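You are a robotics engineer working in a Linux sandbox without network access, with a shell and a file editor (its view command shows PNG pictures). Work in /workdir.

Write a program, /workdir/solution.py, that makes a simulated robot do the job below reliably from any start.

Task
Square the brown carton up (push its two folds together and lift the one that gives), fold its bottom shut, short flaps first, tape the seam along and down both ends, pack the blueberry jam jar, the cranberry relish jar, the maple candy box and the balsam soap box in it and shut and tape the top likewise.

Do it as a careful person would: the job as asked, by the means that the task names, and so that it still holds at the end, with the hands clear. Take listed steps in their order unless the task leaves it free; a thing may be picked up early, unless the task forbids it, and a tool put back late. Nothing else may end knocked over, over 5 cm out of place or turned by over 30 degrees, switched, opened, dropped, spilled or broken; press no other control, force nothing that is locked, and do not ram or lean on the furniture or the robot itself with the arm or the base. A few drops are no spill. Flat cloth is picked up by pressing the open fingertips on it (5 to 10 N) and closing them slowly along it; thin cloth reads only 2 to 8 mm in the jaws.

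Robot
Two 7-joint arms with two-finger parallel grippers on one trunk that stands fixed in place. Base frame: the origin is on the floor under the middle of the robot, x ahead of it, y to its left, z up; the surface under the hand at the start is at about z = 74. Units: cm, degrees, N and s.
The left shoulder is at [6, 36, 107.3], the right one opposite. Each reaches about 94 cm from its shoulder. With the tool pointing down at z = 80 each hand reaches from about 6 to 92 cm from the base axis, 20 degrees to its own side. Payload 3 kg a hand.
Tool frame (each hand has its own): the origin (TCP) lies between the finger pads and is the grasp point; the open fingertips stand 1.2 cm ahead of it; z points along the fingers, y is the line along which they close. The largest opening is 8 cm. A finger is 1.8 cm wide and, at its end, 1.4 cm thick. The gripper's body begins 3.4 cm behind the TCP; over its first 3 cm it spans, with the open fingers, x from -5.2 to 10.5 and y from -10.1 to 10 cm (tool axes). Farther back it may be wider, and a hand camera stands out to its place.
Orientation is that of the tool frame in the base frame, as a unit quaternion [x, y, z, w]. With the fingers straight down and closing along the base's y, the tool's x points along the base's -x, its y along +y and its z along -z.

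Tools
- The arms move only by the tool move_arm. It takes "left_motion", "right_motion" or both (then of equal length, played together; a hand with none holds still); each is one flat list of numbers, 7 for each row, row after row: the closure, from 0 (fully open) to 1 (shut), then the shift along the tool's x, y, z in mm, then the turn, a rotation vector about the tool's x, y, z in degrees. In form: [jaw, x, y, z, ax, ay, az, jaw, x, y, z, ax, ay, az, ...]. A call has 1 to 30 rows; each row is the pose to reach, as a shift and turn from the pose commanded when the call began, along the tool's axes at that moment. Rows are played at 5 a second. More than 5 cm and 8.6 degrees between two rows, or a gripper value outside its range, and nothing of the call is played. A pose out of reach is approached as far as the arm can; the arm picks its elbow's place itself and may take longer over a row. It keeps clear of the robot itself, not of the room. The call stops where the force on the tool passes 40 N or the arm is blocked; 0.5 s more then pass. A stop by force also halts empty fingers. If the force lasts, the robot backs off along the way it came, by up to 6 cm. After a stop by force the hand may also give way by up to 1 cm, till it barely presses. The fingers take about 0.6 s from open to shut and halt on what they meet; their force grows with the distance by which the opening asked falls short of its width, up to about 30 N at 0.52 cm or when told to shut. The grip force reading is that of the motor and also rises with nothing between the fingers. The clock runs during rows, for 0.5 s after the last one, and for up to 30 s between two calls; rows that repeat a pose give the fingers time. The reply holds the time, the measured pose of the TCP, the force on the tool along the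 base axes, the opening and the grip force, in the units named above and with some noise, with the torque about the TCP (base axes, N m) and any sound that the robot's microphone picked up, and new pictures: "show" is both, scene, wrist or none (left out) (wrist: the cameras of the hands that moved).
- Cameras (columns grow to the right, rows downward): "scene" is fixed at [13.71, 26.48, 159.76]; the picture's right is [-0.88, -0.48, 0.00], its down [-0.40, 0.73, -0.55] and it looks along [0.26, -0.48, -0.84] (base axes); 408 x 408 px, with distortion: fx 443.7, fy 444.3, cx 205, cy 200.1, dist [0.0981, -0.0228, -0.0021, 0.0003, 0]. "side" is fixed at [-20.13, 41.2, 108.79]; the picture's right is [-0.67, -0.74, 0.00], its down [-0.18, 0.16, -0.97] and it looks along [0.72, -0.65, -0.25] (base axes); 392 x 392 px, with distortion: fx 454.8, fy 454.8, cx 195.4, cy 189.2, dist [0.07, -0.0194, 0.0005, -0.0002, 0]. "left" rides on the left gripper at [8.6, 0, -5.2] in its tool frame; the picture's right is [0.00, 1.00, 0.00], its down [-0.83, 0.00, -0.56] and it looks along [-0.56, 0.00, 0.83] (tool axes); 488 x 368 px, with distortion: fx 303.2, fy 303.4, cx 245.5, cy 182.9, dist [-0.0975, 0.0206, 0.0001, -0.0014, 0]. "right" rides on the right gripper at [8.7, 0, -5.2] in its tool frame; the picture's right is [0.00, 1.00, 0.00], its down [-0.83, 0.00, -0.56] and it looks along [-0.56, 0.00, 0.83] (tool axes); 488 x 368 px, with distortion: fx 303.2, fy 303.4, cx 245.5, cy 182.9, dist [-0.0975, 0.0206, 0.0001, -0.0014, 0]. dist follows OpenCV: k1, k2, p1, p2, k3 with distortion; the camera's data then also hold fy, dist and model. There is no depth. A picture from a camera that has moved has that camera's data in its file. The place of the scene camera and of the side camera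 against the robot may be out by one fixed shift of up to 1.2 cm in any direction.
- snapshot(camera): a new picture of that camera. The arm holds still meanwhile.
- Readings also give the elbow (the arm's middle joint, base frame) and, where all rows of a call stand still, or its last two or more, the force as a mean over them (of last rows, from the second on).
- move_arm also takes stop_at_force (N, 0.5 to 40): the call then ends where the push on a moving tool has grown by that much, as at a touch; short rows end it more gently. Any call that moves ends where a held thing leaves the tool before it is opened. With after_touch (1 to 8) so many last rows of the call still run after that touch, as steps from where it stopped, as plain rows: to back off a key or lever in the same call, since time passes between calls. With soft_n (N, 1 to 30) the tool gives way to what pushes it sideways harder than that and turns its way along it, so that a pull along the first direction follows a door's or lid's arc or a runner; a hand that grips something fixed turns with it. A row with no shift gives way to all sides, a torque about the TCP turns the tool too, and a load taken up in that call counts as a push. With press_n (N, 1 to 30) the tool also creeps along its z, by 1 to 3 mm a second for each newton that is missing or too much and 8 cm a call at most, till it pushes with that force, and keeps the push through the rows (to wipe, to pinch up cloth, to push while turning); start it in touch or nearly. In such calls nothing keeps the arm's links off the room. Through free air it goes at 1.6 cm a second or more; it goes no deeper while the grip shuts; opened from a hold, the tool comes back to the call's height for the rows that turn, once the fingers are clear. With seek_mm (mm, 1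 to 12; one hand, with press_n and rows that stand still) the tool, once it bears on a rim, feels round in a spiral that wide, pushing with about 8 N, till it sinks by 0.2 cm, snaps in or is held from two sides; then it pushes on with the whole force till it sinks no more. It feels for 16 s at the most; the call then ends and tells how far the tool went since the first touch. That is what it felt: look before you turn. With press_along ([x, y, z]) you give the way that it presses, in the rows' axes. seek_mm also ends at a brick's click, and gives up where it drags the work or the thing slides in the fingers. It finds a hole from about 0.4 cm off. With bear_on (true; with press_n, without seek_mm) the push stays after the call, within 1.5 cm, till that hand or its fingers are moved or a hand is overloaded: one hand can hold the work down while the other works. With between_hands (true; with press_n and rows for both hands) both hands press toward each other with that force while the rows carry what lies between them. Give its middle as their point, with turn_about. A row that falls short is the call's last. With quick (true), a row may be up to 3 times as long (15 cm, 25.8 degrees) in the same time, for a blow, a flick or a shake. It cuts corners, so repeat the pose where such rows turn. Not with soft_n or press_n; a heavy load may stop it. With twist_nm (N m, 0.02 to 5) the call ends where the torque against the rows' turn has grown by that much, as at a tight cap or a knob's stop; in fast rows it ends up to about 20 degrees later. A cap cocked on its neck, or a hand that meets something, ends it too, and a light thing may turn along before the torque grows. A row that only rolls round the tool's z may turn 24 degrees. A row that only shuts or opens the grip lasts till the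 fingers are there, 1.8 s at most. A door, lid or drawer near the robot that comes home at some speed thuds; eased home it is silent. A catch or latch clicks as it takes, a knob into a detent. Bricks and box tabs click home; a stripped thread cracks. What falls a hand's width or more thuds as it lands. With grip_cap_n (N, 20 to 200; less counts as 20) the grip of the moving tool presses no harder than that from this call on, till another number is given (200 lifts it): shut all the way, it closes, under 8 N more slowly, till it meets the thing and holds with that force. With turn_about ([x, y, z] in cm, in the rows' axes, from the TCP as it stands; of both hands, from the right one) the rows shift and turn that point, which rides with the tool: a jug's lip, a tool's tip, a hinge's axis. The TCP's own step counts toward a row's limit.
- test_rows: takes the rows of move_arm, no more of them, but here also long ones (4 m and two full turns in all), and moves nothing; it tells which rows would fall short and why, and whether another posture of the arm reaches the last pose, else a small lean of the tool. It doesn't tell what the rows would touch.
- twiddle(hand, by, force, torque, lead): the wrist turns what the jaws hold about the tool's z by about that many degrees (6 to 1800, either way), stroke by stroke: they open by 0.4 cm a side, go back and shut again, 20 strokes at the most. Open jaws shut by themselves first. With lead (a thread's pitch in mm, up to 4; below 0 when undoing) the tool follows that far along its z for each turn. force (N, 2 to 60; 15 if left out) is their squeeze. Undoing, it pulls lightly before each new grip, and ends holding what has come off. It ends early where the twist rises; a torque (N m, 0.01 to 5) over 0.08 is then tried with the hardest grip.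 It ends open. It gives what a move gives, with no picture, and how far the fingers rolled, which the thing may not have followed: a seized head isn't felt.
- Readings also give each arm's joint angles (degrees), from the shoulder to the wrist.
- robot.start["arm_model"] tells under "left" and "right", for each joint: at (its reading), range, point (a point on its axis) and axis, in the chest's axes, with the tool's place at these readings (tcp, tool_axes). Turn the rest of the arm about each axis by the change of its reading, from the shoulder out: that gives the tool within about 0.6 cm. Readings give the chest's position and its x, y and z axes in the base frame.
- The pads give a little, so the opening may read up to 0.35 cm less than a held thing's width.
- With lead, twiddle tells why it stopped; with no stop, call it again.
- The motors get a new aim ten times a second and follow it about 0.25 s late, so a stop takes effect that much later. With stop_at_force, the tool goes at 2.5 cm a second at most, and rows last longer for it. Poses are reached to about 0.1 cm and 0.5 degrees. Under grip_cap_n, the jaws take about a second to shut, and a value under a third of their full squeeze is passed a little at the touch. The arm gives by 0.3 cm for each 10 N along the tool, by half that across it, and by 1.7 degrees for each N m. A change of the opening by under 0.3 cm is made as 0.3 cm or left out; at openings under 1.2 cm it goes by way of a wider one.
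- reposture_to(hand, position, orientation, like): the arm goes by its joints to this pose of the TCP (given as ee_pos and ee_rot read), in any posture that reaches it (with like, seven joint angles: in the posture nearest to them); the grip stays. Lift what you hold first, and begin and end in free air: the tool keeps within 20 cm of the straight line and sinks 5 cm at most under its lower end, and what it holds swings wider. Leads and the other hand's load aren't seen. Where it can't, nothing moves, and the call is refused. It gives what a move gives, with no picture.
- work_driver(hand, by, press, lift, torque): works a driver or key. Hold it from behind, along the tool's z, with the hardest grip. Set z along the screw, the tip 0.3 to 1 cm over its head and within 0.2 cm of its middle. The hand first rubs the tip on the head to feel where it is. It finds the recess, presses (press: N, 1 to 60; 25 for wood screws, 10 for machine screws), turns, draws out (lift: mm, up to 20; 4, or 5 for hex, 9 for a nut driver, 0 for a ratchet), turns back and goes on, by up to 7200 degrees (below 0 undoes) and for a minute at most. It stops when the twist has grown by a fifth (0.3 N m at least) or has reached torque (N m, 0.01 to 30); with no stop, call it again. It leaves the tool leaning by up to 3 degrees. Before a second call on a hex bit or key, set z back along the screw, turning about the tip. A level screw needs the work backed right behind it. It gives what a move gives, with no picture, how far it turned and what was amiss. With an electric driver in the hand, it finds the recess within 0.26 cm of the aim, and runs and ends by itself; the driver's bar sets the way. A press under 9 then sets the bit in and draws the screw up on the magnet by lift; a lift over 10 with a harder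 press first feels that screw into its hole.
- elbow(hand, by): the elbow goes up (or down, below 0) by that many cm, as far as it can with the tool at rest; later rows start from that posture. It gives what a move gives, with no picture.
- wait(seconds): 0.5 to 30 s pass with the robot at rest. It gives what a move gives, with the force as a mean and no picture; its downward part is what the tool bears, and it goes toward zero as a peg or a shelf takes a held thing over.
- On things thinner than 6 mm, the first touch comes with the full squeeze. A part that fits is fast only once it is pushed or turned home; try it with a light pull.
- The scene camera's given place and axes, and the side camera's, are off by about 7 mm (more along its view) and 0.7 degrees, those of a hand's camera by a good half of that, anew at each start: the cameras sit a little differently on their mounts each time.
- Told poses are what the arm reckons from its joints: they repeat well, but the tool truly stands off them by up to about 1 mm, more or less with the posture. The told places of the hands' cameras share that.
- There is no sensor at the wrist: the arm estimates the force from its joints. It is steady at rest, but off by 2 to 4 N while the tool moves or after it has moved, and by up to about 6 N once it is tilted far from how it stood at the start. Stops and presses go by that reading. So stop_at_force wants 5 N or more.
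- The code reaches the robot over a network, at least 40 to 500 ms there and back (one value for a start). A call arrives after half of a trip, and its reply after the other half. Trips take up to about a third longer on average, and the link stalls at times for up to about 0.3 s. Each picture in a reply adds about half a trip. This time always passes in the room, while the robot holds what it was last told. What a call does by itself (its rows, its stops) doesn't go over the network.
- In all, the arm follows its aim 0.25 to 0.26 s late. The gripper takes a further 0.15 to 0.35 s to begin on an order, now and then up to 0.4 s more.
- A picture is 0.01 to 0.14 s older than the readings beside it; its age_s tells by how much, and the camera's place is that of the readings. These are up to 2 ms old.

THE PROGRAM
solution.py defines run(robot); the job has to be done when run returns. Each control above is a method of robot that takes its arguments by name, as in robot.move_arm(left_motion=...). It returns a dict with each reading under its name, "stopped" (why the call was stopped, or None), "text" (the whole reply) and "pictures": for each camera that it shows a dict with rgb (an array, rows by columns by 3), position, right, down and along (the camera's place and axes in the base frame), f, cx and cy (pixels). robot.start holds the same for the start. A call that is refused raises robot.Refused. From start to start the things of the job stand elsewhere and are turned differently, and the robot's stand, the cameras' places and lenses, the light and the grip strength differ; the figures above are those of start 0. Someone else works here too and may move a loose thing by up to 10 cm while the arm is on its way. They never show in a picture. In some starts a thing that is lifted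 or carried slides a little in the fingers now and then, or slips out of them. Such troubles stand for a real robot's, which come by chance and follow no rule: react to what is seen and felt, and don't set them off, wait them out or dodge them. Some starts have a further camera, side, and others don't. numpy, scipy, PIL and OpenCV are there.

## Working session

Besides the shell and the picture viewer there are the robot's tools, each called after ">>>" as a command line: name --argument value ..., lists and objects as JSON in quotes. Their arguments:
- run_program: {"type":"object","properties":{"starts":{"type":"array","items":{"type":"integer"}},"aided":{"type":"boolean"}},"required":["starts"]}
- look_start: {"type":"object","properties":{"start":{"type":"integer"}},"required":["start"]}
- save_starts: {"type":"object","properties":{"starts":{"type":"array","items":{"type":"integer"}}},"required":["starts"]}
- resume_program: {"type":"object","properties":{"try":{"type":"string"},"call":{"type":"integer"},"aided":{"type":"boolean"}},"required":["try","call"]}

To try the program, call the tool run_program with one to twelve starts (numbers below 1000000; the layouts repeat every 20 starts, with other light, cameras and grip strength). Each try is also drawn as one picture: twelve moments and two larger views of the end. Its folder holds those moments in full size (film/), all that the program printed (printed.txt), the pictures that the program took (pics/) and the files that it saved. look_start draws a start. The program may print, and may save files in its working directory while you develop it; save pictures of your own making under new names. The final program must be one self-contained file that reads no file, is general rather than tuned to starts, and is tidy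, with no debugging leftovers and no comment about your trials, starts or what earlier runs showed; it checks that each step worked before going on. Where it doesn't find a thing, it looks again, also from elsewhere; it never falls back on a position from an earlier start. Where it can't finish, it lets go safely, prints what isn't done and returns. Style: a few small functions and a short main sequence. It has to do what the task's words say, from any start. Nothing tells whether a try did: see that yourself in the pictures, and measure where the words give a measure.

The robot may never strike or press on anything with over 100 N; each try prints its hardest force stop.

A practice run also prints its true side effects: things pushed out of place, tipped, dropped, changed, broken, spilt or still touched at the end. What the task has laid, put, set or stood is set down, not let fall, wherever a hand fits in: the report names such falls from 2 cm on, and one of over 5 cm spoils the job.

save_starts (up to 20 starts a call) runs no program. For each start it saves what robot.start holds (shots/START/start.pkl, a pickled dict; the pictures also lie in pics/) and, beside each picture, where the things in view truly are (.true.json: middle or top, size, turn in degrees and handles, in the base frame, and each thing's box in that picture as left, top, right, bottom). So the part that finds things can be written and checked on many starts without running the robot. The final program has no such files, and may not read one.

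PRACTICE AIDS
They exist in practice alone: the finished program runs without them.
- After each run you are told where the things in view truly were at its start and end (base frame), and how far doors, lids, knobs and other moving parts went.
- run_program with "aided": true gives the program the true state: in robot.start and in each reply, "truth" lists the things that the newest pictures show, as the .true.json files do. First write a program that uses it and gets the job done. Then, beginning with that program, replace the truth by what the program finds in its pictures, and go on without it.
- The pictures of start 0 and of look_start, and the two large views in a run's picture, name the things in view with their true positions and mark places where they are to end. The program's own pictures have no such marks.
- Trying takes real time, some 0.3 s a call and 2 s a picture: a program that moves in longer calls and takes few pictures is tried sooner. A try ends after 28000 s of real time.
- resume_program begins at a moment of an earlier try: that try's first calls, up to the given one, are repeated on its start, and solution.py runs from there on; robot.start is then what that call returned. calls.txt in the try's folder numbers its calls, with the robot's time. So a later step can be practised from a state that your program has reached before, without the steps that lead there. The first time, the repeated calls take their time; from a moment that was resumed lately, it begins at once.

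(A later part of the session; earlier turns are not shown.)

```bash
cd /workdir && wc -l src/*.py && cat mkd.sh
```

```text
   76 src/dev.py
   88 src/p0.py
   96 src/p1.py
  137 src/p2.py
  281 src/p3.py
  212 src/p4.py
  191 src/p5.py
  126 src/p6.py
   40 src/p7.py
   13 src/t1.py
   15 src/t2.py
   40 src/t3.py
 1315 total
#!/bin/bash
# mkd.sh [keep file]: dev build, optionally resuming after a kept step
cd /workdir; cat src/p[0-7].py src/dev.py > solution.py
[ -n "$1" ] && echo "BLOB = '$(cat $1)'" >> solution.py
cd tmp && python3 -c "import sys; sys.path.insert(0,'..'); import solution" && python3 -m pyflakes ../solution.py 2>/dev/null | grep -v redefin
```

```bash
cd /workdir && cat src/p0.py src/p1.py
```

```text
"""Sets a flat carton up, tapes its bottom, packs four goods in it and tapes its top.

Units are cm, degrees and N, in the robot's base frame.
"""
from collections import namedtuple
from contextlib import suppress
from itertools import zip_longest

import cv2
import numpy as np
from scipy import ndimage
from scipy.spatial.transform import Rotation

X, Y, Z = np.eye(3)
HANDS = ('left', 'right')
SIDE = {'left': -1, 'right': 1}     # the end of the carton that each hand works at
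TABLE = 74.0


class Trouble(Exception):
    """A step did not work."""


class Slip(Trouble):
    """What was carried has left the fingers."""


# ---------------------------------------------------------------- geometry

def vec(*values):
    return np.array(values, float)


def sin(angle):
    return np.sin(np.radians(angle))


def cos(angle):
    return np.cos(np.radians(angle))


def wrap(angle, period=360):
    return (angle + period / 2) % period - period / 2


def norm(v):
    return float(np.linalg.norm(v))


def heading(yaw):
    return vec(cos(yaw), sin(yaw), 0)


def at_height(point, z):
    return vec(point[0], point[1], z)


def turn(axis, angle):
    return Rotation.from_rotvec(axis / norm(axis) * np.radians(angle)).as_matrix()


def rotvec(R):
    return np.degrees(Rotation.from_matrix(R).as_rotvec())


def tool_axes(z, x):
    """The orientation with the fingers along z and the camera's side toward x."""
    z = z / norm(z)
    y = np.cross(z, x)
    y /= norm(y)
    return np.column_stack([np.cross(y, z), y, z])


def pitched(yaw, pitch=0):
    """Fingers down, the camera's side toward yaw and raised by pitch."""
    return tool_axes(heading(yaw) * sin(pitch) - Z * cos(pitch), heading(yaw))


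class Frame:
    """A carton's frame: s runs along it from its left end to its right, v across it away from the robot."""

    def __init__(self, place, z):
        self.place, self.z = place, z
        self.u, self.t = heading(place[2]), heading(place[2] + 90)

    def at(self, s, v, z=0):
        return at_height(self.place, self.z + z) + self.u * s + self.t * v


# ---------------------------------------------------------------- vision

class View:
    """A picture with its camera and its colour masks."""

    def __init__(self, picture, gains, offset):
        self.axes = np.column_stack([picture[k] for k in ('right', 'down', 'along')])
        self.eye = vec(*picture['position']) + self.axes @ offset
        self.focal = vec(picture['f'], picture['fy'])
        self.middle = vec(picture['cx'], picture['cy'])
        self.dist = vec(*picture['dist'])
        rgb = cv2.GaussianBlur((picture['rgb'] * gains / 255).astype(np.float32), (0, 0), 0.8)
        hue, sat, light = cv2.split(cv2.cvtColor(rgb, cv2.COLOR_RGB2HSV))
        hue, self.sat, self.light = (hue + 60) % 360 - 60, sat, light
        masks = {'warm': (hue > 11) & (hue < 80) & (sat > 0.05),
                 'red': (hue > -35) & (hue < 14) & (sat > 0.22),
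                 'green': (hue > 65) & (hue < 182) & (sat > 0.1)}
        masks = {k: cv2.morphologyEx(m.astype(np.float32), cv2.MORPH_CLOSE, np.ones((5, 5)))
                 for k, m in masks.items()}
        masks.update({'not ' + k: 1 - m for k, m in masks.items()})
        masks['table'] = ((hue > 178) & (hue < 280) & (sat > 0.06) & (light > 0.12)).astype(np.float32)
        rows, columns = np.indices(hue.shape)
        fingers = (rows - self.middle[1] > 0.2 * self.focal[1]) & (abs(columns - self.middle[0]) > 0.3 * self.focal[0])
        masks['bare'] = masks['table'] * ~fingers
        self.masks = {k: cv2.GaussianBlur(m, (0, 0), 1.5) for k, m in masks.items()}

    def pixels(self, points):
        local = (points - self.eye) @ self.axes
        flat = np.clip(local[..., :2] / np.maximum(local[..., 2:], 1e-3), -1.5, 1.5)
        x, y = flat[..., 0], flat[..., 1]
        k1, k2, p1, p2, k3 = self.dist
        r = x * x + y * y
        gain = 1 + r * (k1 + r * (k2 + r * k3))
        bent = np.stack([x * gain + 2 * p1 * x * y + p2 * (r + 2 * x * x),
                         y * gain + 2 * p2 * x * y + p1 * (r + 2 * y * y)], -1)
        return (bent * self.focal + self.middle).astype(np.float32)

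    def sample(self, image, points):
        """The image's values at a table of points in space; 0 outside the picture."""
        return cv2.remap(image, self.pixels(points), None, cv2.INTER_LINEAR)


def white_balance(picture):
    """Colour gains that take most of a camera's cast out, judged by the blue table top."""
    rgb = cv2.blur(picture['rgb'], (5, 5)).reshape(-1, 3) + 1.0
    rgb = rgb[rgb.max(1) > 60]
    blue = rgb[:, 2] / rgb[:, 0]
    table = np.median(rgb[blue > np.quantile(blue, 0.7)], 0)
    return (vec(0.8, 1, 1.22) * table[1] / table) ** 0.6


# An outline has rows of x, y, z and the outward normal's x, y, in the thing's own frame.
Shape = namedtuple('Shape', 'outline colour around')


def disc(radius, z, x=0, y=0):
    return np.array([(x + radius * cos(a), y + radius * sin(a), z, cos(a), sin(a)) for a in range(0, 360, 15)])


def oblong(length, width, z, x=0, y=0):
    ends = [(x + s * length / 2, y + k * width, z, s, 0) for s in (-1, 1) for k in np.linspace(-0.4, 0.4, 7)]
    sides = [(x + k * length, y + s * width / 2, z, 0, s) for s in (-1, 1) for k in np.linspace(-0.44, 0.44, 9)]
    return np.array(ends + sides)


def placed(points, places):
    """Points of a thing in the base frame, for each place (x, y, yaw, shear)."""
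    x, y, yaw, shear = np.atleast_2d(places).T[:, :, None]
    u = np.stack([cos(yaw), sin(yaw), 0 * yaw], -1)
    v = np.stack([-sin(yaw + shear), cos(yaw + shear), 0 * yaw], -1)
    return np.stack([x, y, 0 * x], -1) + u * points[:, :1] + v * points[:, 1:2] + Z * points[:, 2:3]


def match(views, shape, places, margin=0.5):
    """For each place, the share of the outline that has the thing's colour inside and its surroundings' outside."""
    points, step = shape.outline[:, :3], np.c_[shape.outline[:, 3:], np.zeros(len(shape.outline))] * margin
    inside, outside = placed(points - step, places), placed(points + step, places)
    seen = [v.sample(v.masks[shape.colour], inside) * v.sample(v.masks[shape.around], outside) for v in views]
    return np.max(seen, 0).mean(1)


def fit(views, shape, guess, spread, taken=(), slack=0.5):
    """The place within about spread of guess, and off the taken points, that matches best, and its match."""
    random = np.random.default_rng(0)
    size = np.abs(shape.outline[:, :2]).max()
    places = guess + random.uniform(-1, 1, (12000, 4)) * spread
    for margin in np.geomspace(min(size / 2, 3), slack / 2, 10):
        score = match(views, shape, places, margin)
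        for point in taken:
            score[np.hypot(*(places[:, :2] - point[:2]).T) < 4.5] = 0
        best = places[np.argsort(-score)[:40]]
        scatter = np.minimum(spread, vec(1, 1, 60 / size, 60 / size) * margin)
        places = best.repeat(25, 0) + random.normal(size=(1000, 4)) * scatter * random.random((1000, 1)) ** 2
    return best[0], match(views, shape, best[0], slack)[0]
```

```bash
cd /workdir && cat src/p2.py src/p3.py
```

```text
# ---------------------------------------------------------------- the arms

# A pose of a tool; what is left out stays as it is.
Pose = namedtuple('Pose', 'p R jaw', defaults=(None, None, None))
CAMERA = vec(8.65, 0, -5.2)         # a wrist camera's place in its tool's frame
ASIDE = {'left': vec(46, 22, 110), 'right': vec(46, -56, 110)}
ELBOW_UP = {'left': (20, 15, 10, 115, 0, 65, 0), 'right': (-20, -15, -10, 115, 0, 65, 0)}


def raised(pose, by):
    return pose._replace(p=pose.p + Z * by)


def azimuth(hand, point):
    """The direction from the hand's shoulder to a point."""
    return np.degrees(np.arctan2(point[1] + 36 * SIDE[hand], point[0] - 6))


def camera_at(eye, yaw=180, pitch=34):
    """The pose that puts the wrist camera at eye; with this pitch it looks straight down."""
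    R = pitched(yaw, pitch)
    return Pose(eye - R @ CAMERA, R, 0)


class Rig:
    """Moves the two tools through poses in the base frame and takes pictures with them."""

    def __init__(self, robot):
        self.robot, self.state = robot, robot.start
        self.aim = {h: self.measured(h, 0) for h in HANDS}
        self.gains, self.offset = {}, {h: np.zeros(3) for h in HANDS}
        self.seen = None

    def measured(self, hand, jaw):
        return Pose(vec(*self.state[hand + '_ee_pos']), Rotation.from_quat(self.state[hand + '_ee_rot']).as_matrix(), jaw)

    def force(self, hand):
        return vec(*self.state[hand + '_contact_force'])

    def opening(self, hand):
        return self.state[hand + '_opening']

    def rows(self, ways, step, swing):
        """Cuts the hands' ways into rows of at most step cm and swing degrees, in time with each other."""
        rows = {h: [self.aim[h]] for h in ways}
        for goals in zip_longest(*ways.values(), fillvalue=Pose()):
            legs = {h: (rows[h][-1], Pose(*(a if b is None else b for a, b in zip(rows[h][-1], goal))))
                    for h, goal in zip(ways, goals)}
            count = 1 + int(max(max(norm(b.p - a.p) / step, norm(rotvec(a.R.T @ b.R)) / swing) for a, b in legs.values()))
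            for h, (a, b) in legs.items():
                spin = Rotation.from_matrix(a.R.T @ b.R).as_rotvec()
                rows[h] += [Pose(a.p + (b.p - a.p) * k, a.R @ Rotation.from_rotvec(spin * k).as_matrix(),
                                 a.jaw + (b.jaw - a.jaw) * k) for k in np.arange(1, count + 1) / count]
        return {h: r[1:] for h, r in rows.items()}

    def play(self, rows, options):
        """Plays up to 30 rows. Returns why they were not carried out in full, or None."""
        motions = {}
        for h, poses in rows.items():
            p, R, _ = self.aim[h]
            motions[h + '_motion'] = [float(v) for q in poses for v in (q.jaw, *(R.T @ (q.p - p) * 10), *rotvec(R.T @ q.R))]
        self.state = self.robot.move_arm(**motions, **options)
        self.aim.update({h: poses[-1] for h, poses in rows.items()})
        lines = self.state['text'].split('\n')
        problem = self.state['stopped']
        for h in HANDS:
            now = self.measured(h, self.aim[h].jaw)
            short = [line for line in lines if line.startswith(h + ' hand out of reach')]
            if short and (norm(now.p - self.aim[h].p) > 1 or norm(rotvec(now.R.T @ self.aim[h].R)) > 5):
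                problem = problem or short[0]
            if short or (self.state['stopped'] and (h in rows or 'measured' in self.state['stopped'])):
                self.aim[h] = now
        return problem

    def attempt(self, ways, step=3.5, swing=8, **options):
        """Moves the hands along their ways. Returns why they did not get to the end, or None."""
        rows = self.rows(ways, step, swing)
        for first in range(0, len(rows[next(iter(ways))]), 30):
            problem = self.play({h: r[first:first + 30] for h, r in rows.items()}, options)
            if problem:
                return problem

    def move(self, ways, **options):
        problem = self.attempt(ways, **options)
        if problem:
            raise Trouble(problem)

    def go(self, hand, *way, **options):
        self.move({hand: way}, **options)

    def both(self, way, **options):
        """Moves both hands, each along way(hand)."""
        self.move({h: way(h) for h in HANDS}, **options)

    def here(self, hand, shift):
        return Pose(self.aim[hand].p + shift)

    def jaws(self, hands, jaw, force=200):
        for h in hands:
            self.aim[h] = self.aim[h]._replace(jaw=jaw)
        self.move({h: [Pose()] * 6 for h in hands}, grip_cap_n=force)

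    def wait(self, seconds):
        self.state = self.robot.wait(seconds=seconds)

    def swing(self, hand, pose, like=None):
        """Takes a hand through free air to a pose, by its joints and into a good posture."""
        try:
            self.state = self.robot.reposture_to(hand=hand, position=pose.p.tolist(), like=list(like or ELBOW_UP[hand]),
                                                 orientation=Rotation.from_matrix(pose.R).as_quat().tolist())
        except self.robot.Refused as why:
            raise Trouble(why)
        self.aim[hand] = self.measured(hand, self.aim[hand].jaw)
        if self.state['stopped']:
            raise Trouble(self.state['stopped'])

    def rest(self, *hands):
        """Lifts hands over all things and puts them aside."""
        hands = [h for h in hands if norm(self.aim[h].p - ASIDE[h]) > 0.5]
        if hands:
            self.move({h: [Pose(at_height(self.aim[h].p, max(self.aim[h].p[2], 107)))] for h in hands}, step=4.5)
        for h in hands:
            self.swing(h, Pose(ASIDE[h], pitched(180)))

    def view(self, hand):
        picture = self.robot.snapshot(camera=hand)['pictures'][hand]
        if hand not in self.gains:
            self.gains[hand] = white_balance(picture)
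        self.seen = View(picture, self.gains[hand], self.offset[hand])
        return self.seen

    def look(self, hand, eye, yaw=180, pitch=34):
        """A picture from eye, or from as near to it as the arm gets."""
        self.attempt({hand: [camera_at(eye, yaw, pitch)]}, step=4.5)
        return self.view(hand)


# ---------------------------------------------------------------- the things on the table

# discs (x, y, radius) cover a thing's footprint; width is where it is gripped.
Thing = namedtuple('Thing', 'shape discs top length width hand')
GUN = 'tape gun'
THINGS = {
    GUN: Thing(Shape(np.r_[disc(3.6, 79.7, 3.65, 0.9), oblong(13, 2.2, 78, -8.8, -1.8)], 'red', 'not red'),
               vec((3.65, 0.9, 5.4), (13, -4, 2.6), (-14, -1.8, 1.6), (-10, -1.8, 1.6), (-5, -1.8, 1.6)), 79.8, 30.7, 2.2, 'right'),
    'maple candy box': Thing(Shape(oblong(9, 5, 77), 'warm', 'table'), vec((-2.2, 0, 3), (2.2, 0, 3)), 77, 9, 5, 'left'),
    'balsam soap box': Thing(Shape(oblong(7.5, 4.8, 77), 'green', 'table'), vec((-1.5, 0, 2.9), (1.5, 0, 2.9)), 77, 7.5, 4.8, 'left'),
    'cranberry relish jar': Thing(Shape(disc(2.7, 79.6), 'red', 'table'), vec((0, 0, 2.7)), 79.6, 5.2, 5.2, 'left'),
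    'blueberry jam jar': Thing(Shape(disc(2.7, 79.6), 'warm', 'table'), vec((0, 0, 2.7)), 79.6, 5.2, 5.2, 'left'),
}
SHEET = Shape(oblong(37.2, 26.3, 74.9), 'warm', 'table')
ANYWHERE = vec(52, -15, 0, 0), vec(30, 58, 180, 0)
NEARBY = vec(13, 13, 180, 0)
# The table's plane in cells of 1 cm.
CELLS = np.stack(np.meshgrid(np.arange(10., 95), np.arange(-90., 55), [TABLE], indexing='ij'), -1)[:, :, 0]


def cells_under(place, first, last, half_width):
    frame = Frame(place, TABLE)
    s, v = ((CELLS - frame.at(0, 0)) @ axis for axis in (frame.u, frame.t))
    return (s > first) & (s < last) & (abs(v) < half_width)


def cells_near(name, place, margin):
    discs = THINGS[name].discs
    gaps = np.linalg.norm((CELLS[:, :, None] - placed(discs, place)[0])[..., :2], axis=-1) - discs[:, 2]
    return gaps.min(-1) < margin


def room(cells, name, places):
    """How far a thing at each of these places stays from the marked cells."""
    discs = THINGS[name].discs
    index = np.moveaxis(placed(discs, places) - CELLS[0, 0], -1, 0)[:2]
    return (ndimage.map_coordinates(ndimage.distance_transform_edt(~cells), index, order=1) - discs[:, 2]).min(1)


def survey(rig, hands=HANDS):
    """Pictures of the whole table."""
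    views = []
    for x, pitch in ((44, 34), (54, 14)):
        rig.attempt({h: [camera_at(vec(x, {'left': 10, 'right': -44}[h], 120), 180, pitch)] for h in hands}, step=4.5)
        views += [rig.view(h) for h in hands]
    return views


def find_sheet(views, guess, spread):
    """The flat carton's place, with the slots of its upper layer toward its left end, or None."""
    place, score = fit(views, SHEET, guess, spread)
    grid = np.array([(s, v, 74.8) for v in (-11, -9, -7, 7, 9, 11) for s in np.arange(-5, -2, 0.1)])
    dark = []
    for flip in (0, 180):
        light = [v.sample(v.light, placed(grid, place + vec(0, 0, flip, 0))).reshape(6, -1) for v in views]
        dark.append(np.median(np.vstack([1 - (a.min(1) + 0.01) / (np.median(a, 1) + 0.01) for a in light]), 1).max())
    place[2] = wrap(place[2] + 180 * np.argmax(dark) + 90) - 90
    return place if score > 0.45 else None


class Scene:
    """What is known of the table and the things on it."""

    def __init__(self):
        self.places = {}            # of the gun and the goods
        self.carton = self.work = None      # the carton's place, and where it is folded and taped
        self.edge = self.free = None        # the table's near edge and its bare cells
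        self.held = self.grasp = None       # what is carried, and the pose in which it was gripped
        self.gun_home = None        # where the gun belongs, while it is elsewhere

    def others(self, name):
        return {other: place for other, place in self.places.items() if other != name}

    def taken(self, name):
        return [point for other, place in self.others(name).items() for point in placed(THINGS[other].discs, place)[0]]

    def search(self, rig, name, views=()):
        """Finds a thing anywhere on the table, from new viewpoints where these views do not show it."""
        hand = THINGS[name].hand
        for eye in (None, vec(46, 20, 118), vec(62, 4, 118), vec(38, 0, 118), vec(60, 26, 118)):
            if eye is not None:
                eye = eye if hand == 'left' else vec(eye[0], -eye[1] - 36, eye[2])
                views = [rig.look(hand, eye, azimuth(hand, eye) + 120)]
            if views:
                place, score = fit(views, THINGS[name].shape, *ANYWHERE, self.taken(name), slack=1.2)
                if score > 0.6:
                    self.places[name] = place
                    return
        raise Trouble(f'the {name} is not in sight')

    def inspect(self, rig, name, bearing=100):
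        """Looks straight down at a thing, following it if it has been moved. Returns the view."""
        thing = THINGS[name]
        for _ in range(5):
            guess = self.places[name]
            eye = at_height(guess, 105)
            view = rig.look(thing.hand, eye, azimuth(thing.hand, eye) + bearing)
            place, score = fit([view], thing.shape, guess, NEARBY, self.taken(name))
            if score < 0.6:
                self.search(rig, name)
                continue
            self.places[name] = place
            if norm((place - guess)[:2]) < 3:
                return view
        raise Trouble(f'the {name} is not to be made out')

    def calibrate(self, rig, name):
        """Finds how far a wrist camera is out sideways, by seeing one thing from two directions."""
        hand = THINGS[name].hand
        for _ in range(3):
            seen = [(self.inspect(rig, name, bearing).axes[:2, :2], self.places[name][:2]) for bearing in (140, 60)]
            error = np.linalg.solve(seen[0][0] - seen[1][0], seen[0][1] - seen[1][1])
            if norm(error) < 1.3:
                rig.offset[hand][:2] -= error
                self.places[name][:2] -= seen[1][0] @ error
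                return
        raise Trouble(f'the {hand} camera sees the {name} in two places')


def look_round(rig, scene):
    """Finds the things, maps the table and chooses the work place."""
    rig.rest(*HANDS)
    views = survey(rig)
    scene.carton = find_sheet(views, *ANYWHERE)
    if scene.carton is None:
        views += [rig.look(h, vec(50, -18 * SIDE[h] - 10, 126), 150) for h in HANDS]
        scene.carton = find_sheet(views, *ANYWHERE)
    if scene.carton is None:
        raise Trouble('the flat carton is not in sight')
    for name in THINGS:
        scene.search(rig, name, views)
    bare = np.max([v.sample(v.masks['bare'], CELLS) for v in views], 0) > 0.5
    bare |= cells_under(scene.carton, -19, 19, 13.5) & (bare.sum(1) > 25)[:, None]
    scene.edge = CELLS[np.flatnonzero(bare[:45].sum(1) < 30).max(initial=0), 0, 0] + 0.5
    for name, place in scene.places.items():
        bare |= cells_near(name, place, 2.5)
    scene.free = ndimage.binary_closing(bare, iterations=2) & (CELLS[..., 0] > scene.edge)
    scene.calibrate(rig, GUN)
    scene.calibrate(rig, min(scene.others(GUN), key=lambda name: norm(scene.places[name][:2] - (45, 15))))
    scene.work = work_place(scene.edge)


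def work_place(edge):
    """Where both arms reach the standing carton well, clear of the table's edge and of each other."""
    return vec(np.clip(edge + 20, 42.5, 44), -25, -112, 0) + max(0, edge - 37.5) * vec(1, -1.25, 2.5, 0)


def work_zone(place):
    """The cells that the carton's flaps and the hands at its ends sweep over."""
    return cells_under(place, -19, 19, 15) | cells_under(place, 0, 27, 4)


# ---------------------------------------------------------------- taking and setting down

def grasps(name, place, to_pack):
    """Ways to grip a thing. Goods for packing are held so that the hand need not go deep into the carton."""
    thing = THINGS[name]
    if name == GUN:
        return [Pose(Frame(place, 76.7).at(-4.5, -1.8), pitched(place[2] + 180, -15), 0.4)]
    if 'jar' in name:
        return [Pose(at_height(place, 79.8), pitched(azimuth('left', place) + a, 18), 0) for a in (80, 50, 110, 20, 140)]
    yaws = sorted((place[2], place[2] + 180), key=lambda yaw: abs(wrap(yaw - azimuth('left', place) - 125)))
    back, pitch = (thing.length / 2 - 0.7, 35) if to_pack else (0, 0)
    return [Pose(at_height(place, 76.9) - heading(yaw) * back, pitched(yaw, pitch), 1 - (thing.width + 1.7) / 8) for yaw in yaws]


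def clearance(scene, name, grasp):
    """How far the hand's low parts stay from the other things, counted up to 1 cm; less if the wrist leans off the table."""
    finger = 4 * (1 - grasp.jaw) + 0.7
    parts = [(0, -finger, 1.2, 1), (0, finger, 1.2, 1), (-4.4, 0, -3.4, 1.6), (-1.5, -7.5, -3.7, 2.5), (-1.5, 7.5, -3.7, 2.5)]
    wrist = at_height(grasp.p - grasp.R[:, 2] * 20, TABLE)
    behind = ~scene.free & (CELLS[..., 0] > scene.edge + 30)
    gaps = [-1 if behind[np.linalg.norm(CELLS - wrist, axis=-1) < 1].any() else 1]
    for other, place in scene.others(name).items():
        for *local, radius in parts:
            point = grasp.p + grasp.R @ local
            if point[2] < THINGS[other].top + 0.8:
                discs = THINGS[other].discs
                gaps.append(min(np.linalg.norm((placed(discs, place)[0] - point)[:, :2], axis=1) - discs[:, 2]) - radius)
    return min(gaps)


def holds(rig, name):
    return abs(rig.opening(THINGS[name].hand) - THINGS[name].width) < 0.55


def take(rig, scene, name, to_pack=False):
    """Grips a thing and lifts it a little."""
    thing, hand = THINGS[name], THINGS[name].hand
    failures = 0
    for _ in range(6):
        scene.inspect(rig, name)
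        options = sorted(grasps(name, scene.places[name], to_pack), key=lambda g: -round(clearance(scene, name, g), 1))
        grasp = options[failures % len(options)]
        if rig.attempt({hand: [raised(grasp, 14), raised(grasp, 7)]}):
            failures += 1
        elif match([rig.view(hand)], thing.shape, scene.places[name])[0] > 0.25:
            if rig.attempt({hand: [grasp]}, step=1, stop_at_force=14):
                failures += 1
            else:
                rig.jaws([hand], 1, 200 if name == GUN else 20)
                if holds(rig, name) and not rig.attempt({hand: [Pose(grasp.p + Z * 2)]}, step=1) and holds(rig, name):
                    scene.held, scene.grasp = name, grasp
                    if name == GUN and scene.gun_home is None:
                        scene.gun_home = scene.places[GUN]
                    return
                rig.attempt({hand: [Pose(grasp.p)]}, step=1, stop_at_force=8)
                rig.jaws([hand], grasp.jaw)
        rig.attempt({hand: [rig.here(hand, Z * 9)]})
    raise Trouble(f'the {name} could not be gripped')


def carry(rig, scene, *way, step=2.5, swing=6, **options):
    """Carries what is held along a way, and makes sure that it is still there."""
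    name, hand = scene.held, THINGS[scene.held].hand
    problem = rig.attempt({hand: [pose._replace(jaw=1) for pose in way]}, step, swing, **options)
    if problem:
        rig.wait(1)
    if not holds(rig, name):
        scene.held = None
        rig.jaws([hand], scene.grasp.jaw)
        rig.rest(hand)
        raise Slip(f'the {name} slipped out of the fingers')
    if problem and 'stop_at_force' not in options:
        raise Trouble(problem)


def again(step, *arguments):
    """Does a step that carries something, and begins it anew where the thing slips out."""
    for _ in range(3):
        try:
            return step(*arguments)
        except Slip as why:
            print(f'{why}; it is taken up again')
    return step(*arguments)


def set_down(rig, scene, pose):
    """Lowers what is held to a pose, or till it bears on something, and lets go."""
    hand = THINGS[scene.held].hand
    carry(rig, scene, raised(pose, 2))
    carry(rig, scene, pose, step=0.4, stop_at_force=8)
    rig.jaws([hand], pose.jaw)
    scene.held = None
    rig.go(hand, rig.here(hand, Z * 4), Pose(at_height(pose.p, 97)), step=2.5)


def lay_down(rig, scene, place, height):
    """Carries what is held at some height to a place on the table and sets it down there."""
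    name, grasp, old = scene.held, scene.grasp, scene.places[scene.held]
    spin = turn(Z, place[2] - old[2])
    goal = Pose(at_height(place, 0) + spin @ (grasp.p - at_height(old, 0)), spin @ grasp.R, grasp.jaw)
    carry(rig, scene, raised(goal, height))
    set_down(rig, scene, goal)
    scene.places[name] = place
    if place is scene.gun_home:
        scene.gun_home = None


def spare_place(scene, name, zone, wish):
    """A place for a thing out of the zone: the one wished for, or else the nearest roomy one on the table."""
    if room(zone, name, wish)[0] > 0:
        return wish
    places = np.c_[CELLS[..., :2].reshape(-1, 2), np.tile(wish[2:], (CELLS[..., 0].size, 1))]
    reach = np.hypot(places[:, 0] - 6, places[:, 1] + 36 * SIDE[THINGS[name].hand])
    to_border = room(~scene.free, name, places)
    to_others = np.min([room(cells_near(*other, 0), name, places) for other in scene.others(name).items()], 0, initial=99)
    good = (reach > 40) & (reach < 72) & (to_border > 1.5) & (to_others > 2.5) & (room(zone, name, places) > 1)
    cost = np.hypot(*(places - wish)[:, :2].T) + 8 * np.maximum(0, 5.5 - to_others) + 4 * np.maximum(0, 5 - to_border)
    if not good.any():
        raise Trouble(f'there is no room to put the {name} aside')
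    return places[good][cost[good].argmin()]


def put_aside(rig, scene, name, zone):
    if room(zone, name, scene.places[name])[0] <= 0:
        rig.rest('left' if name == GUN else 'right')
        take(rig, scene, name)
        carry(rig, scene, raised(scene.grasp, 7.5))
        lay_down(rig, scene, spare_place(scene, name, zone, scene.places[name]), 7.5)
```

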